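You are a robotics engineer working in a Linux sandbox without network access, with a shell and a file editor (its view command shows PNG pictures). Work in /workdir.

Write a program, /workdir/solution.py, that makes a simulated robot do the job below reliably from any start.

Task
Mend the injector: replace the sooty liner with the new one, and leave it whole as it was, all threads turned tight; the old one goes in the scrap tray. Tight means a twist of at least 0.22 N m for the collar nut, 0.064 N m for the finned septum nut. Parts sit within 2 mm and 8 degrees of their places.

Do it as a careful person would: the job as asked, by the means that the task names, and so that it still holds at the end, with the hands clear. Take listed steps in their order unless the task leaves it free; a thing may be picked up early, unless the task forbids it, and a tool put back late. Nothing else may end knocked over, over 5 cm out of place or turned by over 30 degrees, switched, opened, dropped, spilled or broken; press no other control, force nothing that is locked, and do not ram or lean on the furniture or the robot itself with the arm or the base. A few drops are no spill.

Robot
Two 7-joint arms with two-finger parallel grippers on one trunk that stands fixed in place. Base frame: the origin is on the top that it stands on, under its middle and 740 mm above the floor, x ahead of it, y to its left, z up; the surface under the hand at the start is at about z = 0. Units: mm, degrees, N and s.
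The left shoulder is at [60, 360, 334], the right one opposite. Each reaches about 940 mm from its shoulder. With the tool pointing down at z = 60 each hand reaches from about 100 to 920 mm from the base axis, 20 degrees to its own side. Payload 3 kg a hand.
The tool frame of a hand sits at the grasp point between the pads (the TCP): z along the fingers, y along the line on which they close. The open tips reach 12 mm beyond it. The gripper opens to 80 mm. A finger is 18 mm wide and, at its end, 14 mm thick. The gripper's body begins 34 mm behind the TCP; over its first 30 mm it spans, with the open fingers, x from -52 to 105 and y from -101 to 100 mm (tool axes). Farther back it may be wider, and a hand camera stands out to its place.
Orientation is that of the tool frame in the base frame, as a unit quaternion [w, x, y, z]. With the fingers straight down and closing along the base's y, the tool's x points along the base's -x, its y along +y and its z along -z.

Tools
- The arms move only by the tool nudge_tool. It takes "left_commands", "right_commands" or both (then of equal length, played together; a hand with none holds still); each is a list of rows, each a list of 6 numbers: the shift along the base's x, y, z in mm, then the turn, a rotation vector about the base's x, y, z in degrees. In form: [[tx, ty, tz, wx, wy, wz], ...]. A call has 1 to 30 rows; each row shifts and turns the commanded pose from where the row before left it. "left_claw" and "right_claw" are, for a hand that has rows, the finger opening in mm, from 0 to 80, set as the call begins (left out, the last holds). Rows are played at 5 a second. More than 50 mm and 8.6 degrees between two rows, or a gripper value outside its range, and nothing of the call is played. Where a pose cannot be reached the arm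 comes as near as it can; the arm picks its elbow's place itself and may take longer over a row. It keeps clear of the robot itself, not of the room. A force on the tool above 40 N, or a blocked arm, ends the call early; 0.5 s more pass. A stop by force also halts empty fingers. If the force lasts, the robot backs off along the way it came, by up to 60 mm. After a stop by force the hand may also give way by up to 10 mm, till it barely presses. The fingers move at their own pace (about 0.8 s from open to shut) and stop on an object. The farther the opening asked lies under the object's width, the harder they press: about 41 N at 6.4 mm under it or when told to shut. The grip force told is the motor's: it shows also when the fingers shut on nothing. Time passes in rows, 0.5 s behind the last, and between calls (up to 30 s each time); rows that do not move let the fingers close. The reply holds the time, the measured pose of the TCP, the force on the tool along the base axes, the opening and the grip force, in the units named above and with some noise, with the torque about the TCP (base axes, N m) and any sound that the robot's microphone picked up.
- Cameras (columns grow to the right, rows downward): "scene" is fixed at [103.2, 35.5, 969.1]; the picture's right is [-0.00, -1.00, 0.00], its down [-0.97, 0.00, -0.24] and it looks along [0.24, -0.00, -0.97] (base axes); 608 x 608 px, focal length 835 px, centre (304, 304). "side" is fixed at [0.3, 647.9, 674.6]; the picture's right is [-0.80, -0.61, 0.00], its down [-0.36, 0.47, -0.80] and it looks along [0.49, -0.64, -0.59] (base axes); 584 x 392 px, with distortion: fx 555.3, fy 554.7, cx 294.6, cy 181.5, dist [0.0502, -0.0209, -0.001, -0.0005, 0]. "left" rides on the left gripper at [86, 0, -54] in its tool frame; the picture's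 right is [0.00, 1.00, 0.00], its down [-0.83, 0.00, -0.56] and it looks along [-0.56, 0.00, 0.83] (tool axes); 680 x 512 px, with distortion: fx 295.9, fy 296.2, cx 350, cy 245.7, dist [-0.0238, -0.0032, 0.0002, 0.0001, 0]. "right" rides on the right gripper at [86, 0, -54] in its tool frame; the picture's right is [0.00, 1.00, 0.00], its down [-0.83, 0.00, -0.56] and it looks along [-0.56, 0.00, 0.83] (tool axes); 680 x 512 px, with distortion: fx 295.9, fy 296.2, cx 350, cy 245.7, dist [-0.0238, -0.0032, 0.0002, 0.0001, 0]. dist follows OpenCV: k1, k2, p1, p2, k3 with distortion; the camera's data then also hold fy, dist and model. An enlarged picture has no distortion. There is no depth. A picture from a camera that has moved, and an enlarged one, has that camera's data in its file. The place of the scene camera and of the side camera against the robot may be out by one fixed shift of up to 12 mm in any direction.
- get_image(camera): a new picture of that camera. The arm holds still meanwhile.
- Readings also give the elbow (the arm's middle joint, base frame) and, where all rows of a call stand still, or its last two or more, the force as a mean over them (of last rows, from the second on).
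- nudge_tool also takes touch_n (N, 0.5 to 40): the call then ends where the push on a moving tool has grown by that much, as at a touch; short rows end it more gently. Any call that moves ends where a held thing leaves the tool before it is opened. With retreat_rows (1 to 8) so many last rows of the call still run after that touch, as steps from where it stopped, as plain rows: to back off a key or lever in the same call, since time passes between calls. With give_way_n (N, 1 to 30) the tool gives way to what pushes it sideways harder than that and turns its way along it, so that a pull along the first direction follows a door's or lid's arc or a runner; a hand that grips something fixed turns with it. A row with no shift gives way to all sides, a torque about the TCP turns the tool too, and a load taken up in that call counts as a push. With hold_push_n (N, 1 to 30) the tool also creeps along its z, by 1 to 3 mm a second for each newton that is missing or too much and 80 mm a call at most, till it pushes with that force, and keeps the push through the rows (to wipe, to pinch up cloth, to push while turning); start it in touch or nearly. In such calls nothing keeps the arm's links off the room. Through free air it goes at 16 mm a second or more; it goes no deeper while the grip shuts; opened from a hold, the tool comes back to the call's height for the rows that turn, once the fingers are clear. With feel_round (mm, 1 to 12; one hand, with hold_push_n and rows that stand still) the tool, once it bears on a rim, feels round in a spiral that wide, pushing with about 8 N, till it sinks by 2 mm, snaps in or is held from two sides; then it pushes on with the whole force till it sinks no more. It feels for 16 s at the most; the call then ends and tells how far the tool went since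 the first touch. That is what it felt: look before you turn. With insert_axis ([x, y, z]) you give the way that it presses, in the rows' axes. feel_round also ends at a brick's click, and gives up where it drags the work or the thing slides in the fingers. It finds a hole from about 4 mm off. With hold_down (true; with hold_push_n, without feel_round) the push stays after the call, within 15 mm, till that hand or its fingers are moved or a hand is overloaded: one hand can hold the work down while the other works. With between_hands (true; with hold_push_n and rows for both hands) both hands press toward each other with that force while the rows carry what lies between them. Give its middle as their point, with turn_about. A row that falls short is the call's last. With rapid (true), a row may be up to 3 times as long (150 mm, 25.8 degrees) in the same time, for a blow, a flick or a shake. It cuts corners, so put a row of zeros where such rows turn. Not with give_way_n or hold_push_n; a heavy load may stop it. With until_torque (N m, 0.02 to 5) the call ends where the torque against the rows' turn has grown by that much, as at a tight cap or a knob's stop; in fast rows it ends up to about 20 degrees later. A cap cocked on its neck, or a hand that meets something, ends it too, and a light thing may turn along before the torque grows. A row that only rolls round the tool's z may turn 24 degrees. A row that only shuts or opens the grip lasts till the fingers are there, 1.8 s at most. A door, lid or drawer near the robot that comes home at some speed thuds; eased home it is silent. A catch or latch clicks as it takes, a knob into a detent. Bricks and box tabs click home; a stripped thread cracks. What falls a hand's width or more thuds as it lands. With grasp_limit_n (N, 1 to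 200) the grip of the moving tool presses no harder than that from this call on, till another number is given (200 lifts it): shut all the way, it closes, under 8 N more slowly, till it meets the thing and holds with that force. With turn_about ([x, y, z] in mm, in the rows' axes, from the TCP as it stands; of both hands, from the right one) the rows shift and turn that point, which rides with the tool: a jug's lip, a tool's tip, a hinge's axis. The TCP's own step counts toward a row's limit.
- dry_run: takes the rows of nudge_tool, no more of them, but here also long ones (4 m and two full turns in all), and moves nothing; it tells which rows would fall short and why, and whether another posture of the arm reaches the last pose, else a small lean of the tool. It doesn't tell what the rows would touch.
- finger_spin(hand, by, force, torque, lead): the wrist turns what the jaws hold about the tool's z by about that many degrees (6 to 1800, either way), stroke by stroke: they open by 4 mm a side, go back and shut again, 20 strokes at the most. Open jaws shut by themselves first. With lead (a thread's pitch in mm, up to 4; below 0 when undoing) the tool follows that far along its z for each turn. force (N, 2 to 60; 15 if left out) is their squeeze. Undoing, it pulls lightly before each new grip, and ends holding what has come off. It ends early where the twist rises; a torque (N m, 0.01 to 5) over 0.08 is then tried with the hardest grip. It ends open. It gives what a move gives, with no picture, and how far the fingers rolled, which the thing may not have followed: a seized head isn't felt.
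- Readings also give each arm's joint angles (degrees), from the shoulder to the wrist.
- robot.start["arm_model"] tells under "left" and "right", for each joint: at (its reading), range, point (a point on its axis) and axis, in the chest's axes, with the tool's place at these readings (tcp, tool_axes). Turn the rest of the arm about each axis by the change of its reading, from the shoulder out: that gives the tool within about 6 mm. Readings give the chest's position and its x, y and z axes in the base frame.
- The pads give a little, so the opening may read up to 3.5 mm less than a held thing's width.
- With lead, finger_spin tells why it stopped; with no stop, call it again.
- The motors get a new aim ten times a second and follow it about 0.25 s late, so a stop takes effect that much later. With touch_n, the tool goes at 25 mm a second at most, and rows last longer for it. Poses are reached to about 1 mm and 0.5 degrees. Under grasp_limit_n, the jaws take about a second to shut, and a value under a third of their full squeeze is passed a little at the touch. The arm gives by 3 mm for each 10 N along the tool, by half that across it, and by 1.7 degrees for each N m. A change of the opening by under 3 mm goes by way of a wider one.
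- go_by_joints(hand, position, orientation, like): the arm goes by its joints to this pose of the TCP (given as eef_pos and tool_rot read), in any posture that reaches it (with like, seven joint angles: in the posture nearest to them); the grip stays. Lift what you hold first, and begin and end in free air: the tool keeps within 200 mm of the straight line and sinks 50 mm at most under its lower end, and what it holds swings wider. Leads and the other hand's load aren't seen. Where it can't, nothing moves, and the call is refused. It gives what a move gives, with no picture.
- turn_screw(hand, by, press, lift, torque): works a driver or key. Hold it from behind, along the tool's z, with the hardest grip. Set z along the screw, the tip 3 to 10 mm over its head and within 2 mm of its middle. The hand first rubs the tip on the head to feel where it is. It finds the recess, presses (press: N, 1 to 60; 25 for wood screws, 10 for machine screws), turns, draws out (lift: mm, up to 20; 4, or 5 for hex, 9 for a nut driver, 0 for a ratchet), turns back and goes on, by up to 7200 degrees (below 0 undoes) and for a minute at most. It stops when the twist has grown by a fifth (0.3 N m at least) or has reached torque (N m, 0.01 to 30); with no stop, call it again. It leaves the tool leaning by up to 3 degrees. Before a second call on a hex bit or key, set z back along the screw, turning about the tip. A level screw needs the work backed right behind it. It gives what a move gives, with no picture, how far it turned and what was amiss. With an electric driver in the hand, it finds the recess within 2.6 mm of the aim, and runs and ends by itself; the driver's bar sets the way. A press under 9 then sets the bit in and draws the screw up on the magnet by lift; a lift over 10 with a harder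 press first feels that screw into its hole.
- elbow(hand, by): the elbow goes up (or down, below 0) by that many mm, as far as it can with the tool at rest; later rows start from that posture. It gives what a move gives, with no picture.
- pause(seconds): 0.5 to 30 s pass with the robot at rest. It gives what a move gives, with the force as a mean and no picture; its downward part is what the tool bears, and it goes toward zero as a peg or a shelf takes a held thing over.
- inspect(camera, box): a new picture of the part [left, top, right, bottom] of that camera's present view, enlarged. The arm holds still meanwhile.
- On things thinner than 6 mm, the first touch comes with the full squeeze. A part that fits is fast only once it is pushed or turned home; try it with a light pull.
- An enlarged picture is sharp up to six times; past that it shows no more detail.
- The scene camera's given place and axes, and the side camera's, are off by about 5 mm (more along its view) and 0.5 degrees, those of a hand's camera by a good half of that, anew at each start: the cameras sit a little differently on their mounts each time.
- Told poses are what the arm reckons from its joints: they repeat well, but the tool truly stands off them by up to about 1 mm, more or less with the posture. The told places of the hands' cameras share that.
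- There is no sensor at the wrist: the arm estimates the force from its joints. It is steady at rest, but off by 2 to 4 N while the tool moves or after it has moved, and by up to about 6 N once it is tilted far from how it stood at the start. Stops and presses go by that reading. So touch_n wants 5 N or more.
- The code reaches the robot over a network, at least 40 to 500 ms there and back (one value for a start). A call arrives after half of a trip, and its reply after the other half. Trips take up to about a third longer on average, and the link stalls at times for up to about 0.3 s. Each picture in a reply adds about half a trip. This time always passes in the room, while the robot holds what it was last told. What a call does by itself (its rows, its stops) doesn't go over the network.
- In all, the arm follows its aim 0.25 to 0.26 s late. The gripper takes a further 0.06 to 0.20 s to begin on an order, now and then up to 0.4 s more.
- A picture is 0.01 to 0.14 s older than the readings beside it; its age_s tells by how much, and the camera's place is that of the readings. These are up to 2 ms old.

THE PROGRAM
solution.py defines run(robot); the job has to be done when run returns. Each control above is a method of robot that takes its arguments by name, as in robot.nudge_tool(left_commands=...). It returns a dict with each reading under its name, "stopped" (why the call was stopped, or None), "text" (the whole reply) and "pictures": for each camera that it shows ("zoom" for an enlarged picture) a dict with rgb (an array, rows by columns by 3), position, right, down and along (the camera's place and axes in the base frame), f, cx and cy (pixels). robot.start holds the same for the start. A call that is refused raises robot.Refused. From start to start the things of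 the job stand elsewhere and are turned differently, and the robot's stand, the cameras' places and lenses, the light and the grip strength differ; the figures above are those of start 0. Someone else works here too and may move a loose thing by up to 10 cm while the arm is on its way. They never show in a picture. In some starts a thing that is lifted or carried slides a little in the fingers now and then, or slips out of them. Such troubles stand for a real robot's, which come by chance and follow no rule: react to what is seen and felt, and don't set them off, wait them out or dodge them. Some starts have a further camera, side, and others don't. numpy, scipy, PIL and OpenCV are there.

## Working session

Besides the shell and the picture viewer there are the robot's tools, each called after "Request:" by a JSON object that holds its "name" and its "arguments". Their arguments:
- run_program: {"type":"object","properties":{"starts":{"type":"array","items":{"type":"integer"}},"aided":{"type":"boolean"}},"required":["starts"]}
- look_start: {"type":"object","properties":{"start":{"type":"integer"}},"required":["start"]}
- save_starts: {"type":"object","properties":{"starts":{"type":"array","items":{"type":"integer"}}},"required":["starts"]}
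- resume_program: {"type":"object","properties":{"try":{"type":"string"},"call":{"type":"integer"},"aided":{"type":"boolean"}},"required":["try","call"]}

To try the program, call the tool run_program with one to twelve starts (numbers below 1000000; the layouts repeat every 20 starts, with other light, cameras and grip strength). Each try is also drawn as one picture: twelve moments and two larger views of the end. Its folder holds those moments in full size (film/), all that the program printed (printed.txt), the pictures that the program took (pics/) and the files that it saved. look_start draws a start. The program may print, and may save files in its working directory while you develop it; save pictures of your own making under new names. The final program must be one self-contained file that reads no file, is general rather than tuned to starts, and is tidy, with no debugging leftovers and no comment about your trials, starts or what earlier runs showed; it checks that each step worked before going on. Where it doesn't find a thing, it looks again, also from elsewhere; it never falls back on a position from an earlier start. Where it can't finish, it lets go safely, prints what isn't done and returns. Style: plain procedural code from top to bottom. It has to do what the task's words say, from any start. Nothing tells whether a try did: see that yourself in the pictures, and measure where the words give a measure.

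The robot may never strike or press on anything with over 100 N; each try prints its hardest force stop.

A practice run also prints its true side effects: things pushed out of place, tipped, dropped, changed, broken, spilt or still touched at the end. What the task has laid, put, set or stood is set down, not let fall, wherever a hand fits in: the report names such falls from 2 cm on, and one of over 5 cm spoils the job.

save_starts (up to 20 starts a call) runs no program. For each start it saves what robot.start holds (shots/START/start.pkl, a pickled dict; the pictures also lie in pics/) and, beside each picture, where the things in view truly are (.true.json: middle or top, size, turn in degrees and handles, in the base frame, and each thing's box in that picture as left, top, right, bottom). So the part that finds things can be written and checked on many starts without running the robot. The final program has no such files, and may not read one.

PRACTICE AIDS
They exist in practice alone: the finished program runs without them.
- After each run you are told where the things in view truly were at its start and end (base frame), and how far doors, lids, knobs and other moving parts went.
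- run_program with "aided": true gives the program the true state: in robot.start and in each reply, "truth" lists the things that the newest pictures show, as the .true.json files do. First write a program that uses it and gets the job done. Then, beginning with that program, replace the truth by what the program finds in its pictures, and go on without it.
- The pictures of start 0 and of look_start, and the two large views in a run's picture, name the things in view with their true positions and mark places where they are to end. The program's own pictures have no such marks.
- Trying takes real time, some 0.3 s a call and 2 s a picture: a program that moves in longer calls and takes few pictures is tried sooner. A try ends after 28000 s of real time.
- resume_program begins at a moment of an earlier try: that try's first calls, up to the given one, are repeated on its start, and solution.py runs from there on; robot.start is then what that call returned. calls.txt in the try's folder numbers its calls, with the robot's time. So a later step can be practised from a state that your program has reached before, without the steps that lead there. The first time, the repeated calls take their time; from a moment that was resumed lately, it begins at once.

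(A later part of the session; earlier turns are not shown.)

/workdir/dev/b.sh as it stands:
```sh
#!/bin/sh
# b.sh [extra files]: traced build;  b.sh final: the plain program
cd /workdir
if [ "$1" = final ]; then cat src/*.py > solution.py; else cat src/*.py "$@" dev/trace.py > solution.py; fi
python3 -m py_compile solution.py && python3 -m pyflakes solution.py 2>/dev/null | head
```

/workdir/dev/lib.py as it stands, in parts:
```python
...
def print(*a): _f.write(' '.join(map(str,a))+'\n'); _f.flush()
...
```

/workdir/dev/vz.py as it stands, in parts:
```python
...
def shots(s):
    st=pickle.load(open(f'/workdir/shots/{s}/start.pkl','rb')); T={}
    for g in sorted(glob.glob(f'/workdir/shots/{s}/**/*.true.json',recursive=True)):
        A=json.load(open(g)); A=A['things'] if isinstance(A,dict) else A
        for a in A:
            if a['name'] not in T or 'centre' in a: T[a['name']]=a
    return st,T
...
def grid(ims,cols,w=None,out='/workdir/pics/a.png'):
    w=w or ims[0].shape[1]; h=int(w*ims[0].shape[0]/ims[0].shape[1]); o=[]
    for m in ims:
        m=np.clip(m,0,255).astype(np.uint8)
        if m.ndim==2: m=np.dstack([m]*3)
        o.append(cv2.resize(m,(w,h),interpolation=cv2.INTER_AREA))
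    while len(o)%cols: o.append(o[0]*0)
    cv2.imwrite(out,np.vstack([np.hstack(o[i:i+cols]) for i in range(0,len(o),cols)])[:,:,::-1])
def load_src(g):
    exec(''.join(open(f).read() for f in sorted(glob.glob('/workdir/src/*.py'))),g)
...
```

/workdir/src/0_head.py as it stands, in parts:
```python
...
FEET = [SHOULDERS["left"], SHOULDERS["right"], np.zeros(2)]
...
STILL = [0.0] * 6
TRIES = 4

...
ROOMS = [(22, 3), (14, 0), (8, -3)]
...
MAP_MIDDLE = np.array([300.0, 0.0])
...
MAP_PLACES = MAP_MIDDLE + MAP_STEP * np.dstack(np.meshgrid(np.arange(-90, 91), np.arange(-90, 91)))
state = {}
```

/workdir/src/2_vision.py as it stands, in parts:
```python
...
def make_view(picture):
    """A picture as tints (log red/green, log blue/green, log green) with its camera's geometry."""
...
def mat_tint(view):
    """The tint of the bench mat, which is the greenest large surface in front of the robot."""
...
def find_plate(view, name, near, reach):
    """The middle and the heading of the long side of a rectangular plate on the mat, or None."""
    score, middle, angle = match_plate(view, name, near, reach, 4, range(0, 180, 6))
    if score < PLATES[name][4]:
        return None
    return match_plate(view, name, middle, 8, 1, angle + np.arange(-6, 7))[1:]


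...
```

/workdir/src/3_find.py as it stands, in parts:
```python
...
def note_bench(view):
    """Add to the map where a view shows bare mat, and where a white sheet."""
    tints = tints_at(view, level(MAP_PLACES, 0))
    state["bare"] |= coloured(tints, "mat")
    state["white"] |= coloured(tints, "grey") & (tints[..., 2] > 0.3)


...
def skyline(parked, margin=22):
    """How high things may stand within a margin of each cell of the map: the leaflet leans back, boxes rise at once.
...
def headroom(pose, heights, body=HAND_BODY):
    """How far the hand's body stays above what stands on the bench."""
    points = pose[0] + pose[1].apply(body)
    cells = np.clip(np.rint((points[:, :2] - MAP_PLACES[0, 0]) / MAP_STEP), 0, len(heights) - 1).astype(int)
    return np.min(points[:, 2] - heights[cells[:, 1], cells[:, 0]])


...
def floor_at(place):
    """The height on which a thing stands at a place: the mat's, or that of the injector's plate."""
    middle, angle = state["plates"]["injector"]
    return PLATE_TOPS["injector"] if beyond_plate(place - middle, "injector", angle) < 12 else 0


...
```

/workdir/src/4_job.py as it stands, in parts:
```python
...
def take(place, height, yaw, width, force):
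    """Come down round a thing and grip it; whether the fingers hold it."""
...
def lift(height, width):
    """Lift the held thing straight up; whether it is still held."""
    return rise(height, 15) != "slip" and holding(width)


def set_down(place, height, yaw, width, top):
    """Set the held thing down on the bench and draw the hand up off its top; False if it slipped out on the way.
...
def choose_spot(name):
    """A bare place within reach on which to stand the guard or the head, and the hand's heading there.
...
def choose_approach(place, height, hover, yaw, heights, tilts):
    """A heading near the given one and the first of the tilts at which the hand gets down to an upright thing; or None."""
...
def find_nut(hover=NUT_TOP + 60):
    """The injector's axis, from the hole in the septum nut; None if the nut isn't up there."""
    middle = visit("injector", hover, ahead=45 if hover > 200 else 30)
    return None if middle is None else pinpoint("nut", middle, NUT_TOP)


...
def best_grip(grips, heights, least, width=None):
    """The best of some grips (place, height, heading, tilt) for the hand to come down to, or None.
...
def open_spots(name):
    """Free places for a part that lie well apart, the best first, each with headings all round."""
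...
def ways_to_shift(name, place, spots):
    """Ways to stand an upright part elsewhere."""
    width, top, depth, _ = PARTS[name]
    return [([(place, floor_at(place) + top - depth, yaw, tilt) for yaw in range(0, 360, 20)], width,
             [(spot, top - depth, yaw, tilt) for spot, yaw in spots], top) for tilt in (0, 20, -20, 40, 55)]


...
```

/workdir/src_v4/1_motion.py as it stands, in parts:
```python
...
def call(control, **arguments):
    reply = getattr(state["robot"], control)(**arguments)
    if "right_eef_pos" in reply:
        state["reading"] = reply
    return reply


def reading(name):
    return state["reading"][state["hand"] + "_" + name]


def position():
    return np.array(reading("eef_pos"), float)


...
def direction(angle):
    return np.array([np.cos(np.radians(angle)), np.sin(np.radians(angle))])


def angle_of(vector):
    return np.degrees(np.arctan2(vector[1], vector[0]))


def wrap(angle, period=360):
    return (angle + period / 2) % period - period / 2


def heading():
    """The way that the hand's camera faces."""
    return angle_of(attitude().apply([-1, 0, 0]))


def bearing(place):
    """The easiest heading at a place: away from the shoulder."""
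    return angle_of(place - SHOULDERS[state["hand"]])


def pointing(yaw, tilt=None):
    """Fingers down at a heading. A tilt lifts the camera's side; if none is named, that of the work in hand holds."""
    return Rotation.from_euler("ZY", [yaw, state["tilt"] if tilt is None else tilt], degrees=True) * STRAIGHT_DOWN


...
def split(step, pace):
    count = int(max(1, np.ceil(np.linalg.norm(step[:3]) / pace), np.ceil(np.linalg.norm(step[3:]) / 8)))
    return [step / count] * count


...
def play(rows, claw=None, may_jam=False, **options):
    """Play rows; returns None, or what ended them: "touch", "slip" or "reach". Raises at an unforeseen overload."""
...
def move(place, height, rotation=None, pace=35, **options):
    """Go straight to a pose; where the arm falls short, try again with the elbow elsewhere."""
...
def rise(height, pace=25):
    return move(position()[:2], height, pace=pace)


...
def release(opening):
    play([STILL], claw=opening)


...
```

```bash
cd /workdir && cat > dev/t15.py <<'E'
# coverage of a standing guard moved up to 100 mm from its parking place (geometry only)
import sys,time; sys.path.insert(0,'/workdir/dev')
from vz import *
load_src(globals())
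def in_reach(ps):
    return all(-115<wrap(angle_of(R.apply([-1,0,0]))-bearing(p[:2])-45)+45<205 for p,R in ps)
rng=np.random.default_rng(0); tot=np.zeros(6); ims=[]
def C(p): return tuple(map(int,((p-MAP_PLACES[0,0])/5*2)))
for s in range(20):
    st,T=shots(s); state['bare']=np.zeros((181,181),bool); v=make_view(st['pictures']['scene']); v['tint']-=mat_tint(v)
    state.update({'hand':'right','parked':{},'failed grips':[],'plates':{n:find_plate(v,n,MAP_MIDDLE,450) for n in ('injector','stand','tray')},'stand top':86.5,'tilt':0,"white": np.zeros(MAP_PLACES.shape[:2], bool)})
    if any(p is None for p in state['plates'].values()): print(s,'skip'); continue
    note_bench(v); state['first seen']=[p for p,_ in state['plates'].values()]
    spot,yaw=choose_spot('guard'); state['stand top']=42; state['parked']={'guard':(spot,yaw)}
    H=[skyline({},m) for m,_ in ROOMS]; h0=skyline({},0); cnt=np.zeros(6); spots=open_spots('guard')
    im=cv2.resize(np.dstack([H[2]*.9]*3).astype(np.uint8),None,fx=2,fy=2,interpolation=cv2.INTER_NEAREST)
    n=0
    while n<30:
        p=spot+rng.uniform(30,100)*direction(rng.uniform(0,360))
        pts=np.array([p+27*direction(a) for a in range(0,360,45)])
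        c=np.rint((pts-MAP_PLACES[0,0])/5).astype(int)
        if h0[c[:,1],c[:,0]].max()>0 or min(np.linalg.norm(p-f) for f in FEET)<130: continue
        n+=1; res=5
        if not floor_at(p) and choose_approach(p,64,165,yaw,H[0],(0,)) is not None: res=0
        else:
            for k,(m,l) in enumerate(ROOMS):
                if res==5 and any(best_grip(f,H[k],l,w) and best_grip(la,H[k],l) for f,w,la,_ in ways_to_shift('guard',p,spots)): res=1+k
        cnt[res]+=1
        cv2.circle(im,C(p),3,[(0,255,0),(200,255,0),(255,160,0),(0,200,255),0,(255,0,0)][res],-1)
    cv2.circle(im,C(spot),10,(255,255,255),1)
    print(s,cnt); tot+=cnt; ims.append(im[::-1,::-1].transpose(1,0,2))
print(tot/tot.sum()); grid(ims,5,362)
E
time python3 dev/t15.py
```

```text
0 [29.  1.  0.  0.  0.  0.]
1 [28.  2.  0.  0.  0.  0.]
2 [28.  2.  0.  0.  0.  0.]
3 [30.  0.  0.  0.  0.  0.]
4 [28.  2.  0.  0.  0.  0.]
5 [28.  2.  0.  0.  0.  0.]
6 [28.  2.  0.  0.  0.  0.]
7 [23.  2.  0.  5.  0.  0.]
8 [30.  0.  0.  0.  0.  0.]
9 [27.  3.  0.  0.  0.  0.]
10 [26.  4.  0.  0.  0.  0.]
11 [29.  1.  0.  0.  0.  0.]
12 [30.  0.  0.  0.  0.  0.]
13 [29.  1.  0.  0.  0.  0.]
14 [30.  0.  0.  0.  0.  0.]
15 [29.  1.  0.  0.  0.  0.]
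16 [29.  0.  0.  1.  0.  0.]
17 [27.  3.  0.  0.  0.  0.]
18 [29.  1.  0.  0.  0.  0.]
19 [28.  2.  0.  0.  0.  0.]
[0.94166667 0.04833333 0.         0.01       0.         0.        ]
real	1m3.923s
user	0m37.952s
sys	0m0.506s
```

```bash
cd /workdir && grep -l '> move_into_the_open' runs/*/log.txt; echo; grep -l '> find_opening view upturned guard.* = \[\|upturned guard .*= \[' runs/*/log.txt | head; echo; grep -l ' l \[' runs/045*/log.txt | head -3; for f in runs/045*/log.txt runs/04[0-4]*/log.txt; do echo $f $(grep -c ' t=[0-9.]* l ' $f); done
```

```text
runs/030_start522/log.txt
runs/030_start530/log.txt

runs/030_start528/log.txt
runs/045_start540/log.txt
runs/045_start544/log.txt
runs/045_start548/log.txt
runs/045_start551/log.txt

runs/045_start540/log.txt
runs/045_start541/log.txt
runs/045_start542/log.txt
runs/045_start540/log.txt 2
runs/045_start541/log.txt 2
runs/045_start542/log.txt 2
runs/045_start543/log.txt 2
runs/045_start544/log.txt 2
runs/045_start545/log.txt 2
runs/045_start547/log.txt 2
runs/045_start548/log.txt 4
runs/045_start550/log.txt 2
runs/045_start551/log.txt 2
runs/045_start554/log.txt 2
runs/045_start558/log.txt 4
runs/040_start526/log.txt 0
runs/041_start529/log.txt 0
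runs/042_start533/log.txt 0
runs/043_start537/log.txt 8
runs/044_start537/log.txt 0
```

```bash
cd /workdir && cat > dev/x8.py <<'E'

import random
_MODE=[0]
def x8():
    random.seed(int(state['reading']['left_eef_pos'][0]*100+position()[1]*10))
    _MODE[0]=random.choice([0,0,1])
    axis=find_nut(); spot=choose_spot('guard'); state['grips']['guard']=(bearing(axis),state['plates']['injector'][1])
    print('mode',_MODE[0])
    if _MODE[0]==1:
        take(axis,104,bearing(axis),50,25); lift(207,50)
        goal=max((p for p,_ in open_spots('guard')),key=lambda p:p[1])
        rows=split(np.r_[goal-position()[:2],0,0,0,0],35); play(rows); move(goal,130,pointing(bearing(goal),35)); release(reading('opening')+8)
        call('pause',seconds=2); state['parked']['guard']=(position()[:2],heading()); release(80); rise(215); return
    H=[skyline({},m) for m,_ in ROOMS]; h0=skyline({},0)
    for _ in range(4000):
        p=spot[0]+random.uniform(30,110)*direction(random.uniform(0,360))
        pts=np.array([p+30*direction(a) for a in range(0,360,45)]); c=np.rint((pts-MAP_PLACES[0,0])/5).astype(int)
        if h0[c[:,1],c[:,0]].max()>0: continue
        if not floor_at(p) and any(headroom((np.append(p,64),pointing(spot[1]+o,0)),H[0])>0 for o in (0,25,-25,50,-50,-75,75,110,145,-110)): continue
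        for tilt in (0,20,-20):
            g=best_grip([(p,64,y,tilt) for y in range(0,360,20)],H[1],0)
            if g: break
        if g: break
    else: g=(spot[0]+[0,60],64,spot[1],0)
    print('to',np.round(g[0]),g[2:],'spot',spot[0])
    state['tilt']=g[3]; take(axis,104,bearing(axis),50,25); lift(215,50); set_down(*g[:3],50,74); state['tilt']=0
    rise(215); move(position()[:2],215,pointing(heading()),claw=80); state['parked']['guard']=spot
def job(): return [('ready',get_ready),('x',x8),('on',fit_guard)]
_rg=right_guard
def right_guard(pose,upturned):
    return False if _MODE[0]==1 and state['hand']=='right' else _rg(pose,upturned)
E
sed -i 's/^TRIES = 4/TRIES = 5/' src/0_head.py; dev/b.sh dev/x8.py
```

```text
(no output)
```

Request:
{"name": "run_program", "arguments": {"starts": [560,561,562,564,565,566,567,569,570,575,577,579], "aided": true}}

```text
start 560: the program ran to its end; ended at 140 s after 94 calls; force stops 0; side effects: none; picture: runs/047_start560/film.png
truly, at the start (base frame, mm): injector base middle [385.0, 111.0, 42.0], turned -110.0 degrees; liner middle [348.0, 290.0, 47.0], turned -90.0 degrees; collar nut middle [385.0, 111.0, 83.0], turned -110.0 degrees; finned septum nut middle [385.0, 111.0, 123.0], turned -110.0 degrees; heat guard middle [385.0, 111.0, 77.0], turned -110.0 degrees; scrap tray top [327.0, -129.0, 4.0], turned -74.0 degrees; green wipes box middle [630.0, 485.0, 40.0], turned -82.0 degrees; new liner stand middle [340.0, 290.0, 21.0], turned -90.0 degrees; injector leaflet middle [601.0, 98.0, 133.0], turned -83.0 degrees; purple glove carton middle [630.0, -285.0, 35.0], turned -96.0 degrees
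truly, at the end (base frame, mm): injector base middle [385.0, 111.0, 42.0], turned -110.0 degrees; liner middle [348.0, 290.0, 47.0], turned -90.0 degrees; collar nut middle [385.0, 111.0, 83.0], turned -110.0 degrees; finned septum nut middle [385.0, 111.0, 123.0], turned -110.0 degrees; heat guard middle [385.0, 111.0, 77.0], turned 2.0 degrees; scrap tray top [327.0, -129.0, 4.0], turned -74.0 degrees; injector leaflet middle [601.0, 98.0, 133.0], turned -83.0 degrees; new liner stand middle [340.0, 290.0, 21.0], turned -90.0 degrees; scrap tray middle [327.0, -129.0, 11.0], turned -74.0 degrees; green wipes box middle [630.0, 485.0, 40.0], turned -82.0 degrees
mode 0
to [299. 127.] (0, 0) spot [250.  90.]
The injector is mended.

start 561: the program ran to its end; ended at 241 s after 197 calls; force stops 0; side effects: none; picture: runs/047_start561/film.png
truly, at the start (base frame, mm): injector base middle [240.0, 44.0, 42.0], turned -70.0 degrees; liner middle [332.0, 220.0, 47.0], turned -88.0 degrees; collar nut middle [240.0, 44.0, 83.0], turned -70.0 degrees; finned septum nut middle [240.0, 44.0, 123.0], turned -70.0 degrees; heat guard middle [240.0, 44.0, 77.0], turned -70.0 degrees; scrap tray top [322.0, -175.0, 4.0], turned -122.0 degrees; injector leaflet middle [593.0, 50.0, 133.0], turned -101.0 degrees; purple glove carton middle [630.0, -335.0, 35.0], turned -96.0 degrees; new liner stand middle [324.0, 220.0, 21.0], turned -88.0 degrees; green wipes box middle [630.0, 435.0, 40.0], turned -82.0 degrees; scrap tray middle [322.0, -175.0, 11.0], turned -122.0 degrees
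truly, at the end (base frame, mm): injector base middle [240.0, 43.0, 42.0], turned -70.0 degrees; liner middle [332.0, 220.0, 47.0], turned -88.0 degrees; collar nut middle [240.0, 43.0, 83.0], turned -70.0 degrees; finned septum nut middle [240.0, 43.0, 123.0], turned -70.0 degrees; heat guard middle [240.0, 43.0, 77.0], turned 51.0 degrees; scrap tray top [322.0, -175.0, 4.0], turned -122.0 degrees; new liner stand middle [324.0, 220.0, 21.0], turned -88.0 degrees; scrap tray middle [322.0, -175.0, 11.0], turned -122.0 degrees; injector leaflet middle [593.0, 50.0, 133.0], turned -101.0 degrees; green wipes box middle [630.0, 435.0, 40.0], turned -82.0 degrees
mode 1
The injector is mended.

start 562: the program ran to its end; ended at 137 s after 94 calls; force stops 0; side effects: none; picture: runs/047_start562/film.png
truly, at the start (base frame, mm): injector base middle [276.0, 74.0, 42.0], turned -116.0 degrees; liner middle [294.0, 261.0, 47.0], turned -77.0 degrees; collar nut middle [276.0, 74.0, 83.0], turned -116.0 degrees; finned septum nut middle [276.0, 74.0, 123.0], turned -116.0 degrees; heat guard middle [276.0, 74.0, 77.0], turned -116.0 degrees; scrap tray top [266.0, -115.0, 4.0], turned -101.0 degrees; purple glove carton middle [580.0, -285.0, 35.0], turned -96.0 degrees; injector leaflet middle [571.0, 119.0, 133.0], turned -88.0 degrees; green wipes box middle [580.0, 485.0, 40.0], turned -82.0 degrees; new liner stand middle [286.0, 259.0, 21.0], turned -77.0 degrees
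truly, at the end (base frame, mm): injector base middle [276.0, 74.0, 42.0], turned -117.0 degrees; liner middle [294.0, 261.0, 47.0], turned -77.0 degrees; collar nut middle [276.0, 74.0, 83.0], turned -117.0 degrees; finned septum nut middle [276.0, 74.0, 123.0], turned -117.0 degrees; heat guard middle [276.0, 74.0, 77.0], turned 57.0 degrees; scrap tray top [266.0, -115.0, 4.0], turned -101.0 degrees; new liner stand middle [286.0, 259.0, 21.0], turned -77.0 degrees; scrap tray middle [266.0, -115.0, 11.0], turned -101.0 degrees; injector leaflet middle [571.0, 119.0, 133.0], turned -88.0 degrees; green wipes box middle [580.0, 485.0, 40.0], turned -82.0 degrees
mode 0
to [357.  41.] (20, 0) spot [380.  20.]
The injector is mended.

start 564: the program ran to its end; ended at 252 s after 186 calls; force stops 0; side effects: none; picture: runs/047_start564/film.png
truly, at the start (base frame, mm): injector base middle [350.0, -13.0, 42.0], turned -65.0 degrees; liner middle [288.0, 182.0, 47.0], turned -89.0 degrees; collar nut middle [350.0, -13.0, 83.0], turned -65.0 degrees; finned septum nut middle [350.0, -13.0, 123.0], turned -65.0 degrees; heat guard middle [350.0, -13.0, 77.0], turned -65.0 degrees; scrap tray top [269.0, -203.0, 4.0], turned -96.0 degrees; purple glove carton middle [580.0, -385.0, 35.0], turned -96.0 degrees; injector leaflet middle [569.0, 13.0, 133.0], turned -93.0 degrees; green wipes box middle [580.0, 385.0, 40.0], turned -82.0 degrees; new liner stand middle [280.0, 182.0, 21.0], turned -89.0 degrees
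truly, at the end (base frame, mm): injector base middle [350.0, -13.0, 42.0], turned -65.0 degrees; liner middle [288.0, 182.0, 47.0], turned -89.0 degrees; collar nut middle [350.0, -13.0, 83.0], turned -65.0 degrees; finned septum nut middle [350.0, -13.0, 123.0], turned -65.0 degrees; heat guard middle [350.0, -13.0, 77.0], turned -132.0 degrees; scrap tray top [269.0, -203.0, 4.0], turned -96.0 degrees; injector leaflet middle [569.0, 13.0, 133.0], turned -93.0 degrees; scrap tray middle [269.0, -203.0, 11.0], turned -96.0 degrees; new liner stand middle [280.0, 182.0, 21.0], turned -89.0 degrees; green wipes box middle [580.0, 385.0, 40.0], turned -82.0 degrees
mode 1
The injector is mended.

start 565: the program ran to its end; ended at 133 s after 94 calls; force stops 0; side effects: none; picture: runs/047_start565/film.png
truly, at the start (base frame, mm): injector base middle [332.0, -74.0, 42.0], turned -49.0 degrees; liner middle [339.0, 118.0, 47.0], turned -74.0 degrees; collar nut middle [332.0, -74.0, 83.0], turned -49.0 degrees; finned septum nut middle [332.0, -74.0, 123.0], turned -49.0 degrees; heat guard middle [332.0, -74.0, 77.0], turned -49.0 degrees; scrap tray top [348.0, -262.0, 4.0], turned -103.0 degrees; injector leaflet middle [604.0, -18.0, 133.0], turned -86.0 degrees; new liner stand middle [331.0, 116.0, 21.0], turned -74.0 degrees; purple glove carton middle [630.0, -435.0, 35.0], turned -96.0 degrees; green wipes box middle [630.0, 335.0, 40.0], turned -82.0 degrees
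truly, at the end (base frame, mm): injector base middle [332.0, -74.0, 42.0], turned -49.0 degrees; liner middle [339.0, 118.0, 47.0], turned -74.0 degrees; collar nut middle [332.0, -74.0, 83.0], turned -49.0 degrees; finned septum nut middle [332.0, -74.0, 123.0], turned -49.0 degrees; heat guard middle [332.0, -74.0, 77.0], turned -18.0 degrees; scrap tray top [348.0, -262.0, 4.0], turned -103.0 degrees; scrap tray middle [348.0, -262.0, 11.0], turned -103.0 degrees; new liner stand middle [331.0, 116.0, 21.0], turned -74.0 degrees; injector leaflet middle [604.0, -18.0, 133.0], turned -86.0 degrees; centrifuge lid middle [648.0, 850.0, 328.0], turned to -0.0 degrees (shut 0.0, open 98.0)
truly, parts that move: centrifuge lid turns from 0 (shut) to 98 (open) degrees: -0 at the start, -0 to -0 on the way, -0 at the end
mode 0
to [388.  -5.] (100, 0) spot [430. -10.]
The injector is mended.

start 566: the program ran to its end; ended at 170 s after 112 calls; force stops 0; side effects: none; picture: runs/047_start566/film.png
truly, at the start (base frame, mm): injector base middle [248.0, 70.0, 42.0], turned -128.0 degrees; liner middle [198.0, 240.0, 47.0], turned -90.0 degrees; finned septum nut middle [248.0, 70.0, 123.0], turned -128.0 degrees; heat guard middle [248.0, 70.0, 77.0], turned -128.0 degrees; scrap tray top [203.0, -150.0, 4.0], turned -86.0 degrees; injector leaflet middle [464.0, 57.0, 133.0], turned -87.0 degrees; purple glove carton middle [480.0, -335.0, 35.0], turned -96.0 degrees; green wipes box middle [480.0, 435.0, 40.0], turned -82.0 degrees
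truly, at the end (base frame, mm): injector base middle [248.0, 70.0, 42.0], turned -128.0 degrees; liner middle [198.0, 240.0, 47.0], turned -90.0 degrees; collar nut middle [248.0, 70.0, 83.0], turned -128.0 degrees; finned septum nut middle [248.0, 70.0, 123.0], turned -128.0 degrees; heat guard middle [248.0, 70.0, 77.0], turned -131.0 degrees; scrap tray top [203.0, -150.0, 4.0], turned -86.0 degrees; injector leaflet middle [464.0, 57.0, 133.0], turned -87.0 degrees; new liner stand middle [190.0, 240.0, 21.0], turned -90.0 degrees; scrap tray middle [203.0, -150.0, 11.0], turned -86.0 degrees; green wipes box middle [480.0, 435.0, 40.0], turned -82.0 degrees; centrifuge stop key middle [352.0, 854.0, 166.0], slid to -0.0 (shut 0.0, open 2.0)
truly, parts that move: centrifuge stop key slides from 0 (shut) to 2 (open) mm: -0 at the start, -0 to -0 on the way, -0 at the end
mode 0
to [316.  19.] (0, 0) spot [320. -20.]
The injector is mended.

start 567: the program ran to its end; ended at 132 s after 93 calls; force stops 0; side effects: none; picture: runs/047_start567/film.png
truly, at the start (base frame, mm): injector base middle [327.0, 115.0, 42.0], turned -118.0 degrees; liner middle [304.0, 278.0, 47.0], turned -88.0 degrees; collar nut middle [327.0, 115.0, 83.0], turned -118.0 degrees; finned septum nut middle [327.0, 115.0, 123.0], turned -118.0 degrees; heat guard middle [327.0, 115.0, 77.0], turned -118.0 degrees; scrap tray top [287.0, -90.0, 4.0], turned -80.0 degrees; injector leaflet middle [555.0, 99.0, 133.0], turned -95.0 degrees; green wipes box middle [580.0, 485.0, 40.0], turned -82.0 degrees; purple glove carton middle [580.0, -285.0, 35.0], turned -96.0 degrees; new liner stand middle [296.0, 278.0, 21.0], turned -88.0 degrees; scrap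 tray middle [287.0, -90.0, 11.0], turned -80.0 degrees
truly, at the end (base frame, mm): injector base middle [327.0, 115.0, 42.0], turned -118.0 degrees; liner middle [304.0, 278.0, 47.0], turned -88.0 degrees; collar nut middle [327.0, 115.0, 83.0], turned -118.0 degrees; finned septum nut middle [327.0, 115.0, 123.0], turned -118.0 degrees; heat guard middle [327.0, 115.0, 77.0], turned -154.0 degrees; scrap tray top [287.0, -90.0, 4.0], turned -80.0 degrees; injector leaflet middle [555.0, 99.0, 133.0], turned -95.0 degrees; new liner stand middle [296.0, 278.0, 21.0], turned -88.0 degrees; scrap tray middle [287.0, -90.0, 11.0], turned -80.0 degrees; green wipes box middle [580.0, 485.0, 40.0], turned -82.0 degrees
mode 0
to [433. 210.] (0, 0) spot [400. 230.]
The injector is mended.

start 569: the program ran to its end; ended at 135 s after 83 calls; force stops 0; side effects: none; picture: runs/047_start569/film.png
truly, at the start (base frame, mm): injector base middle [320.0, 96.0, 42.0], turned -111.0 degrees; liner middle [335.0, 274.0, 47.0], turned -93.0 degrees; injector head middle [320.0, 96.0, 102.0], turned -111.0 degrees; collar nut middle [320.0, 96.0, 83.0], turned -111.0 degrees; finned septum nut middle [320.0, 96.0, 123.0], turned -111.0 degrees; heat guard middle [320.0, 96.0, 77.0], turned -111.0 degrees; scrap tray top [342.0, -89.0, 4.0], turned -88.0 degrees; injector leaflet middle [591.0, 158.0, 133.0], turned -93.0 degrees; new liner stand middle [327.0, 275.0, 21.0], turned -93.0 degrees; scrap tray middle [342.0, -89.0, 11.0], turned -88.0 degrees; purple glove carton middle [630.0, -285.0, 35.0], turned -96.0 degrees; green wipes box middle [630.0, 485.0, 40.0], turned -82.0 degrees
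truly, at the end (base frame, mm): injector base middle [320.0, 96.0, 42.0], turned -111.0 degrees; liner middle [335.0, 274.0, 47.0], turned -93.0 degrees; injector head middle [320.0, 96.0, 102.0], turned -111.0 degrees; collar nut middle [320.0, 96.0, 83.0], turned -111.0 degrees; finned septum nut middle [320.0, 96.0, 123.0], turned -111.0 degrees; heat guard middle [320.0, 96.0, 77.0], turned -176.0 degrees; scrap tray top [342.0, -89.0, 4.0], turned -88.0 degrees; new liner stand middle [327.0, 275.0, 21.0], turned -93.0 degrees; scrap tray middle [342.0, -89.0, 11.0], turned -88.0 degrees; injector leaflet middle [591.0, 158.0, 133.0], turned -93.0 degrees; green wipes box middle [630.0, 485.0, 40.0], turned -82.0 degrees
mode 0
to [443. 100.] (320, 0) spot [430.  60.]
The injector is mended.

start 570: the program ran to its end; ended at 127 s after 94 calls; force stops 0; side effects: none; picture: runs/047_start570/film.png
truly, at the start (base frame, mm): injector base middle [309.0, 67.0, 42.0], turned -60.0 degrees; liner middle [298.0, 240.0, 47.0], turned -90.0 degrees; collar nut middle [309.0, 67.0, 83.0], turned -60.0 degrees; finned septum nut middle [309.0, 67.0, 123.0], turned -60.0 degrees; heat guard middle [309.0, 67.0, 77.0], turned -60.0 degrees; scrap tray top [304.0, -121.0, 4.0], turned -97.0 degrees; injector leaflet middle [565.0, 47.0, 133.0], turned -89.0 degrees; green wipes box middle [580.0, 435.0, 40.0], turned -82.0 degrees; purple glove carton middle [580.0, -335.0, 35.0], turned -96.0 degrees
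truly, at the end (base frame, mm): injector base middle [309.0, 67.0, 42.0], turned -60.0 degrees; liner middle [298.0, 240.0, 47.0], turned -90.0 degrees; collar nut middle [309.0, 67.0, 83.0], turned -60.0 degrees; finned septum nut middle [309.0, 67.0, 123.0], turned -60.0 degrees; heat guard middle [309.0, 67.0, 77.0], turned 14.0 degrees; scrap tray top [304.0, -121.0, 4.0], turned -97.0 degrees; injector leaflet middle [565.0, 47.0, 133.0], turned -89.0 degrees; new liner stand middle [290.0, 240.0, 21.0], turned -90.0 degrees; scrap tray middle [304.0, -121.0, 11.0], turned -97.0 degrees; green wipes box middle [580.0, 435.0, 40.0], turned -82.0 degrees
mode 0
to [381. 115.] (80, 0) spot [400. 150.]
The injector is mended.

start 575: the program ran to its end; ended at 147 s after 94 calls; force stops 0; side effects: none; picture: runs/047_start575/film.png
truly, at the start (base frame, mm): injector base middle [323.0, -70.0, 42.0], turned -99.0 degrees; liner middle [288.0, 123.0, 47.0], turned -79.0 degrees; injector head middle [323.0, -70.0, 102.0], turned -99.0 degrees; collar nut middle [323.0, -70.0, 83.0], turned -99.0 degrees; finned septum nut middle [323.0, -70.0, 123.0], turned -99.0 degrees; heat guard middle [323.0, -70.0, 77.0], turned -99.0 degrees; scrap tray top [291.0, -289.0, 4.0], turned -73.0 degrees; injector leaflet middle [560.0, -93.0, 133.0], turned -94.0 degrees; purple glove carton middle [580.0, -435.0, 35.0], turned -96.0 degrees; scrap tray middle [291.0, -289.0, 11.0], turned -73.0 degrees; green wipes box middle [580.0, 335.0, 40.0], turned -82.0 degrees
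truly, at the end (base frame, mm): injector base middle [323.0, -70.0, 42.0], turned -99.0 degrees; liner middle [288.0, 123.0, 47.0], turned -79.0 degrees; collar nut middle [323.0, -70.0, 83.0], turned -99.0 degrees; finned septum nut middle [323.0, -70.0, 123.0], turned -99.0 degrees; heat guard middle [323.0, -70.0, 77.0], turned 65.0 degrees; scrap tray top [291.0, -289.0, 4.0], turned -73.0 degrees; injector leaflet middle [560.0, -93.0, 133.0], turned -94.0 degrees; new liner stand middle [281.0, 121.0, 21.0], turned -79.0 degrees; scrap tray middle [291.0, -289.0, 11.0], turned -73.0 degrees; green wipes box middle [580.0, 335.0, 40.0], turned -82.0 degrees
mode 0
to [237. -49.] (0, 0) spot [210. -10.]
The injector is mended.

start 577: the program ran to its end; ended at 133 s after 94 calls; force stops 0; side effects: none; picture: runs/047_start577/film.png
truly, at the start (base frame, mm): injector base middle [330.0, 76.0, 42.0], turned -133.0 degrees; liner middle [299.0, 273.0, 47.0], turned -79.0 degrees; collar nut middle [330.0, 76.0, 83.0], turned -133.0 degrees; finned septum nut middle [330.0, 76.0, 123.0], turned -133.0 degrees; heat guard middle [330.0, 76.0, 77.0], turned -133.0 degrees; scrap tray top [297.0, -117.0, 4.0], turned -100.0 degrees; green wipes box middle [580.0, 485.0, 40.0], turned -82.0 degrees; purple glove carton middle [580.0, -285.0, 35.0], turned -96.0 degrees; injector leaflet middle [563.0, 153.0, 133.0], turned -93.0 degrees; new liner stand middle [291.0, 271.0, 21.0], turned -79.0 degrees
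truly, at the end (base frame, mm): injector base middle [329.0, 76.0, 42.0], turned -133.0 degrees; liner middle [299.0, 273.0, 47.0], turned -79.0 degrees; collar nut middle [329.0, 76.0, 83.0], turned -133.0 degrees; finned septum nut middle [329.0, 76.0, 123.0], turned -133.0 degrees; heat guard middle [329.0, 76.0, 77.0], turned -139.0 degrees; scrap tray top [297.0, -117.0, 4.0], turned -100.0 degrees; injector leaflet middle [563.0, 153.0, 133.0], turned -93.0 degrees; scrap tray middle [297.0, -117.0, 11.0], turned -100.0 degrees; new liner stand middle [291.0, 271.0, 21.0], turned -79.0 degrees; green wipes box middle [580.0, 485.0, 40.0], turned -82.0 degrees
mode 0
to [410. 251.] (0, 0) spot [410. 170.]
The injector is mended.

start 579: the program ran to its end; ended at 135 s after 93 calls; force stops 0; side effects: none; picture: runs/047_start579/film.png
truly, at the start (base frame, mm): injector base middle [380.0, 42.0, 42.0], turned -94.0 degrees; liner middle [331.0, 214.0, 47.0], turned -89.0 degrees; collar nut middle [380.0, 42.0, 83.0], turned -94.0 degrees; finned septum nut middle [380.0, 42.0, 123.0], turned -94.0 degrees; heat guard middle [380.0, 42.0, 77.0], turned -94.0 degrees; scrap tray top [305.0, -124.0, 4.0], turned -109.0 degrees; purple glove carton middle [630.0, -335.0, 35.0], turned -96.0 degrees; green wipes box middle [630.0, 435.0, 40.0], turned -82.0 degrees; injector leaflet middle [600.0, 63.0, 133.0], turned -84.0 degrees
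truly, at the end (base frame, mm): injector base middle [380.0, 42.0, 42.0], turned -94.0 degrees; liner middle [331.0, 214.0, 47.0], turned -89.0 degrees; collar nut middle [380.0, 42.0, 83.0], turned -94.0 degrees; finned septum nut middle [380.0, 42.0, 123.0], turned -94.0 degrees; heat guard middle [380.0, 42.0, 77.0], turned 47.0 degrees; scrap tray top [305.0, -124.0, 4.0], turned -109.0 degrees; injector leaflet middle [600.0, 63.0, 133.0], turned -84.0 degrees; new liner stand middle [323.0, 214.0, 21.0], turned -89.0 degrees; scrap tray middle [305.0, -124.0, 11.0], turned -109.0 degrees; green wipes box middle [630.0, 435.0, 40.0], turned -82.0 degrees
mode 0
to [292.  28.] (0, 0) spot [260.  50.]
The injector is mended.
```

```bash
cd /workdir; for f in runs/047*/log.txt runs/045*/log.txt; do echo $f open=$(grep -c '> move_into_the_open' $f) left=$(grep -c ' t=[0-9.]* l ' $f) snap=$(grep -c 'heard: snap' $f) thud=$(grep -c 'thud' $f); done
```

```text
runs/047_start560/log.txt open=1 left=2 snap=1 thud=0
runs/047_start561/log.txt open=0 left=57 snap=1 thud=0
runs/047_start562/log.txt open=1 left=2 snap=1 thud=0
runs/047_start564/log.txt open=0 left=57 snap=1 thud=0
runs/047_start565/log.txt open=1 left=2 snap=1 thud=0
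runs/047_start566/log.txt open=1 left=2 snap=1 thud=0
runs/047_start567/log.txt open=1 left=2 snap=1 thud=0
runs/047_start569/log.txt open=1 left=2 snap=1 thud=0
runs/047_start570/log.txt open=1 left=2 snap=1 thud=0
runs/047_start575/log.txt open=1 left=2 snap=1 thud=0
runs/047_start577/log.txt open=1 left=2 snap=1 thud=0
runs/047_start579/log.txt open=1 left=2 snap=1 thud=0
runs/045_start540/log.txt open=0 left=2 snap=1 thud=0
runs/045_start541/log.txt open=0 left=2 snap=1 thud=1
runs/045_start542/log.txt open=0 left=2 snap=1 thud=1
runs/045_start543/log.txt open=0 left=2 snap=1 thud=0
runs/045_start544/log.txt open=0 left=2 snap=1 thud=0
runs/045_start545/log.txt open=0 left=2 snap=1 thud=1
runs/045_start547/log.txt open=0 left=2 snap=1 thud=0
runs/045_start548/log.txt open=0 left=4 snap=1 thud=0
runs/045_start550/log.txt open=0 left=2 snap=1 thud=1
runs/045_start551/log.txt open=0 left=2 snap=1 thud=1
runs/045_start554/log.txt open=0 left=2 snap=1 thud=1
runs/045_start558/log.txt open=0 left=4 snap=1 thud=1
```

```bash
cd /workdir && grep -c '< take = False' runs/*/log.txt | grep -v ':0'; ls -d runs/*start*8 | tr '\n' ' '; echo; python3 - <<'E'
import glob,re,numpy as np
# parked place against place found later, for guard and head
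for f in sorted(glob.glob('/workdir/runs/0[1-4]*/log.txt')):
    t=open(f).read()
    for name in ('guard','head'):
        a=re.findall(r'> park %s \[(.*?)\]'%name,t); 
        b=re.findall(r'> find_parked %s.*?< find_parked = \[(.*?)\]'%name,t,re.S)
        if a and b:
            d=np.linalg.norm(np.array(eval(a[-1]))-eval(b[-1]))
            if d>8: print(f[14:-8],name,a[-1],b[-1],round(d))
E
```

```text
runs/014_start8/log.txt:1
runs/019_start213/log.txt:1
runs/029_start513/log.txt:1
runs/030_start526/log.txt:5
runs/030_start531/log.txt:1
runs/030_start533/log.txt:9
runs/032_start408/log.txt:1
runs/045_start542/log.txt:1
runs/045_start545/log.txt:1
runs/046_start628/log.txt:1
runs/047_start566/log.txt:1
runs/047_start569/log.txt:1
runs/011_start8 runs/013_start8 runs/014_start8 runs/015_start8 runs/016_start8 runs/019_start218 runs/021_start308 runs/022_start408 runs/030_start528 runs/032_start408 runs/033_start408 runs/034_start408 runs/035_start408 runs/045_start548 runs/045_start558 runs/046_start628 runs/046_start638 
029_start503 guard 220.0, 70.0 216.13, 80.25 11
030_start528 guard 420.0, 100.0 400.65, 84.68 25
032_start408 guard 420.0, 100.0 406.31, 12.91 88
038_start600 guard 250.0, 90.0 258.09, 184.57 95
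045_start544 guard 220.0, -20.0 224.27, 70.88 91
046_start628 guard 400.0, 130.0 404.59, 76.3 54
```

```bash
cd /workdir && for r in 019_start213 045_start542 045_start545 047_start566 047_start569; do echo == $r; grep -n -B7 -A22 '< take = False' runs/$r/log.txt | sed -e 's/ j=\[[^]]*\]//' -e 's/, /,/g' | grep -E '[<>!] |STOP|claw.: 0' | cut -c1-190 | head -14; done
```

```text
== 019_start213
330-  > take [309.29,-99.83] 64 96.12 50 25
331-   #217 t=349.2 r [2.1,-20.4,0.0,0.0]{'claw': 70} -> p=[309.0,-100.2,139.0] y=95.9 F=[-0.6,1.3,0.2] Tz=-0.2 o=69.8 g=0.1  
332-   #218 t=352.7 r [0.3,0.4,-69.0,0.2]{'touch_n': 6} -> p=[308.7,-99.6,71.1] y=95.9 F=[1.0,1.5,1.6] Tz=0.0 o=69.8 g=0.1  
333-   #219 t=353.7 r [0.6,-0.2,-5.1,0.2]{'touch_n': 6} -> p=[309.3,-100.4,65.7] y=96.5 F=[0.7,1.2,0.6] Tz=0.13 o=69.8 g=0.0  
334-   #220 t=354.6 r [-0.0,0.6,-1.7,-0.4]{'touch_n': 6} -> p=[309.3,-99.3,63.7] y=95.9 F=[0.6,1.9,1.4] Tz=0.05 o=69.8 g=0.0  
335-   #221 t=357.7 r [0.0,0.0,0.0,0.0]{'grasp_limit_n': 25,'claw': 0} -> p=[309.4,-99.3,63.5] y=95.9 F=[1.4,1.1,0.2] Tz=0.07 o=0.0 g=29.0  
336-   #222 t=359.2 r [0.0,0.0,0.0,0.0]{'claw': 70} -> p=[309.4,-99.3,63.5] y=95.9 F=[1.0,1.4,0.0] Tz=0.08 o=69.6 g=0.0  
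337:  < take = False
338- < fetch = False
339- #223 t=360.3 r [0.0,0.0,0.0,0.0]{'claw': 80} -> p=[309.4,-99.3,63.5] y=95.9 F=[1.0,1.8,0.3] Tz=0.09 o=79.5 g=0.1  
340- #224 t=361.7 r [0.0,0.0,127.5,0.0] -> p=[308.3,-99.3,191.6] y=96.0 F=[2.6,0.6,-1.7] Tz=-0.01 o=79.5 g=0.1  
341- #225 t=363.4 r [-90.5,107.9,-0.6,-29.2] -> p=[218.5,9.1,190.9] y=66.6 F=[1.5,-0.1,0.4] Tz=0.01 o=79.5 g=0.0  
343- < find_plate view injector [206.0,-19.0] 150 = ([206.0,-20.0],74.00)
345- < find_opening view nut [206.0,-20.0] 131 15 = [204.68,-20.06]
== 045_start542
206-       #108 t=136.7 r [0.6,-0.5,0.0,0.2]{'claw': 70} -> p=[378.9,-15.7,215.1] y=-119.7 F=[-0.9,2.6,-1.8] Tz=0.06 o=71.8 g=0.0  
207-       #109 t=140.2 r [0.2,0.4,-147.1,0.1]{'touch_n': 6} -> p=[379.6,-16.4,152.8] y=-119.8 F=[0.7,2.1,-0.5] Tz=0.16 o=70.4 g=0.0  ['right hand out of reach,approached as far as the arm c
208-       #110 t=141.1 r [0,0,0,0]{'hand': 'right','by': 200} -> p=[379.6,-16.4,152.8] y=-119.8 F=[0.7,1.5,-0.4] Tz=0.17 o=70.4 g=0.1  ['right hand out of reach,approached as far as the arm
209-       #111 t=142.0 r [-0.5,1.2,-119.1,0.1]{'touch_n': 6} -> p=[379.6,-16.9,151.0] y=-120.0 F=[-0.9,0.8,0.2] Tz=0.05 o=70.4 g=0.0  ['right hand out of reach,approached as far as the arm 
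210-       #112 t=142.9 r [0,0,0,0]{'hand': 'right','by': -120} -> p=[379.6,-17.0,151.0] y=-119.9 F=[-0.2,1.7,-0.4] Tz=0.08 o=70.4 g=0.0  ['right hand out of reach,approached as far as the a
211-       #113 t=143.8 r [-0.5,1.8,-117.3,-0.1]{'touch_n': 6} -> p=[379.9,-17.9,149.5] y=-119.9 F=[-0.8,1.4,0.5] Tz=0.03 o=70.4 g=0.0  ['right hand out of reach,approached as far as the arm
212-       #114 t=144.7 r [0.0,0.0,0.0,0.0]{'claw': 70} -> p=[379.9,-17.9,149.6] y=-119.9 F=[-1.3,1.8,0.2] Tz=-0.01 o=70.4 g=0.2  
213:      < take = False
214-      #115 t=146.0 r [0.0,0.0,65.4,0.0] -> p=[379.6,-17.9,214.9] y=-120.0 F=[0.3,2.3,-2.5] Tz=-0.11 o=70.4 g=0.1  
215-      #116 t=147.6 r [0.0,0.0,0.1,-0.2]{'claw': 80} -> p=[378.5,-17.6,215.5] y=-120.1 F=[1.6,-0.6,-1.5] Tz=0.02 o=80.0 g=0.1  
216-     < transfer = 240.28
217-    < right_guard = True
219-    #118 t=153.4 r [0.0,0.0,-0.5,-192.8]{'claw': 80} -> p=[379.6,-17.5,215.2] y=46.7 F=[0.5,-1.2,-1.4] Tz=0.17 o=80.0 g=0.0  
221-    < find_opening view upturned guard [378.5,-17.6] 74 90 = None
== 045_start545
255-       #127 t=125.6 r [-0.6,-0.1,0.0,0.6]{'claw': 70} -> p=[238.6,20.2,214.6] y=-0.1 F=[1.8,-1.2,0.6] Tz=-0.03 o=70.8 g=0.1  
256-       #128 t=132.2 r [0.1,0.1,-149.9,-0.2]{'touch_n': 6} -> p=[238.4,20.8,64.8] y=-0.5 F=[0.7,-0.2,2.9] Tz=-0.32 o=70.8 g=0.0  
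257-       #129 t=134.0 r [0.0,0.0,-30.0,-0.0]{'touch_n': 6} -> p=[238.0,20.4,34.3] y=-0.5 F=[-0.2,-0.4,2.2] Tz=-0.14 o=70.8 g=0.1  
258-       #130 t=134.8 r [0.8,-0.1,-3.6,0.1]{'touch_n': 6} -> p=[239.1,20.5,31.2] y=-0.5 F=[-0.2,-1.2,1.5] Tz=-0.21 o=70.8 g=0.0  
259-       #131 t=135.7 r [-0.3,-0.2,-2.5,0.1]{'touch_n': 6} -> p=[239.2,20.7,29.1] y=-0.5 F=[-0.3,-1.1,1.2] Tz=-0.19 o=70.8 g=0.0  
260-       #132 t=138.7 r [0.0,0.0,0.0,0.0]{'grasp_limit_n': 25,'claw': 0} -> p=[238.7,20.5,28.9] y=-0.5 F=[-0.3,-2.2,1.6] Tz=-0.18 o=0.0 g=29.7  
261-       #133 t=140.1 r [0.0,0.0,0.0,0.0]{'claw': 70} -> p=[238.8,20.4,28.8] y=-0.5 F=[-0.4,-2.3,1.9] Tz=-0.19 o=69.6 g=0.1  
262:      < take = False
263-      #134 t=142.3 r [0.0,0.0,186.2,0.0] -> p=[238.4,20.2,214.9] y=-0.5 F=[0.5,-0.3,-0.6] Tz=-0.31 o=69.6 g=0.1  
264-      #135 t=143.7 r [0.0,0.0,0.1,-0.0]{'claw': 80} -> p=[238.3,20.4,214.8] y=-0.5 F=[0.9,-0.6,0.0] Tz=-0.33 o=79.7 g=0.0  
265-     < transfer = 359.59
266-    < right_guard = True
268-    #137 t=146.2 r [0.0,0.0,0.2,65.3]{'claw': 80} -> p=[238.9,20.3,215.3] y=64.8 F=[-0.2,0.1,0.3] Tz=-0.35 o=79.7 g=0.1  
270-    < find_opening view upturned guard [238.3,20.4] 74 90 = None
== 047_start566
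123-  > take [319.86,-19.74] 64 0.34 50 25
124-   #71 t=105.3 r [-20.5,0.3,0.0,-0.0]{'claw': 70} -> p=[319.9,-20.2,139.4] y=0.2 F=[1.1,-1.1,0.3] Tz=-0.09 o=71.2 g=0.0  
125-   #72 t=109.4 r [-0.0,0.5,-69.4,0.1]{'touch_n': 6} -> p=[319.5,-19.3,69.2] y=0.3 F=[0.3,-0.6,0.7] Tz=-0.06 o=70.7 g=0.0  
126-   #73 t=110.4 r [0.4,-0.4,-3.2,-0.0]{'touch_n': 6} -> p=[319.7,-20.4,65.9] y=0.3 F=[-0.1,-0.7,-0.1] Tz=-0.02 o=70.7 g=0.0  
127-   #74 t=111.4 r [0.2,0.7,-1.9,-0.0]{'touch_n': 6} -> p=[320.5,-19.4,63.9] y=0.3 F=[-0.3,-0.2,-0.6] Tz=0.13 o=70.7 g=0.1  
128-   #75 t=115.2 r [0.0,0.0,0.0,0.0]{'grasp_limit_n': 25,'claw': 0} -> p=[320.6,-19.5,63.8] y=0.3 F=[-1.1,0.7,-0.2] Tz=-0.02 o=0.0 g=14.6  
129-   #76 t=116.8 r [0.0,0.0,0.0,0.0]{'claw': 70} -> p=[320.0,-19.5,63.7] y=0.3 F=[-0.5,0.6,0.0] Tz=-0.06 o=69.9 g=0.0  
130:  < take = False
131- < fetch = False
132- #77 t=118.0 r [0.0,0.0,0.0,0.0]{'claw': 80} -> p=[320.0,-19.5,63.6] y=0.3 F=[-0.4,0.5,0.1] Tz=-0.1 o=80.1 g=0.0  
133- #78 t=119.5 r [0.0,0.0,127.4,0.0] -> p=[319.4,-19.1,192.0] y=0.5 F=[0.1,-0.3,-1.3] Tz=0.0 o=80.1 g=0.0  
134- #79 t=122.1 r [-58.4,117.6,-1.0,65.9] -> p=[262.1,98.5,190.9] y=66.5 F=[-0.5,-0.3,0.4] Tz=0.04 o=80.1 g=0.0  
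136- < find_plate view injector [249.0,71.0] 150 = ([249.0,71.0],54.00)
138- < find_opening view nut [249.0,71.0] 131 15 = [249.23,70.59]
== 047_start569
82-    < best_grip (([430.0,60.0],64,0,0),([430.0,60.0],64,30,0),([430.0,60.0],64,60,0),([430.0,60.0],64,90,0)) arr 3 = ([430.0,60.0],64,30,0)
83-    #48 t=70.8 r [0.0,0.0,50.0,0.0] -> p=[462.0,110.0,215.5] y=23.4 F=[1.0,1.6,0.6] Tz=-0.02 o=80.0 g=0.1  
84-    #49 t=73.2 r [-18.6,-8.8,-0.5,-63.4] -> p=[444.1,101.6,214.7] y=-40.0 F=[0.6,1.2,-1.1] Tz=0.05 o=80.0 g=0.0  
85-    > take [443.4,101.22] 64 320 50 25
86-     #50 t=74.8 r [-0.7,-0.4,0.0,-0.0]{'claw': 70} -> p=[443.1,101.2,214.3] y=-39.8 F=[-0.3,1.8,-0.5] Tz=0.12 o=70.9 g=0.0  
87-     #51 t=81.2 r [0.3,0.0,-144.3,-0.2]{'touch_n': 6} -> p=[443.1,101.1,86.7] y=-40.2 F=[0.0,1.6,2.3] Tz=0.12 o=70.1 g=0.1 STOP:row 27 (right hand): the force on the tool changed by as mu
88-     #52 t=82.3 r [0.0,0.0,0.0,0.0]{'claw': 70} -> p=[443.1,100.9,86.8] y=-40.2 F=[-0.3,0.9,1.7] Tz=0.1 o=70.1 g=0.1  
89:    < take = False
90-    #53 t=84.4 r [0.0,0.0,128.2,0.0] -> p=[442.7,100.9,215.0] y=-40.2 F=[0.6,1.6,-0.6] Tz=-0.01 o=70.2 g=0.1  
91-    #54 t=86.0 r [0.0,0.0,0.0,0.0]{'claw': 80} -> p=[443.0,101.1,215.2] y=-40.3 F=[0.4,1.1,-0.7] Tz=-0.04 o=80.0 g=0.1  
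92-   < transfer = 320
93-  > find_parked guard
94-   #55 t=87.3 r [15.2,-12.9,-50.2,0.0]{'claw': 80} -> p=[458.5,88.2,164.5] y=-40.2 F=[-0.5,0.8,2.0] Tz=0.16 o=80.0 g=0.1  
96-   < find_opening view guard [443.0,101.1] 74 130 = [423.52,48.92]
```

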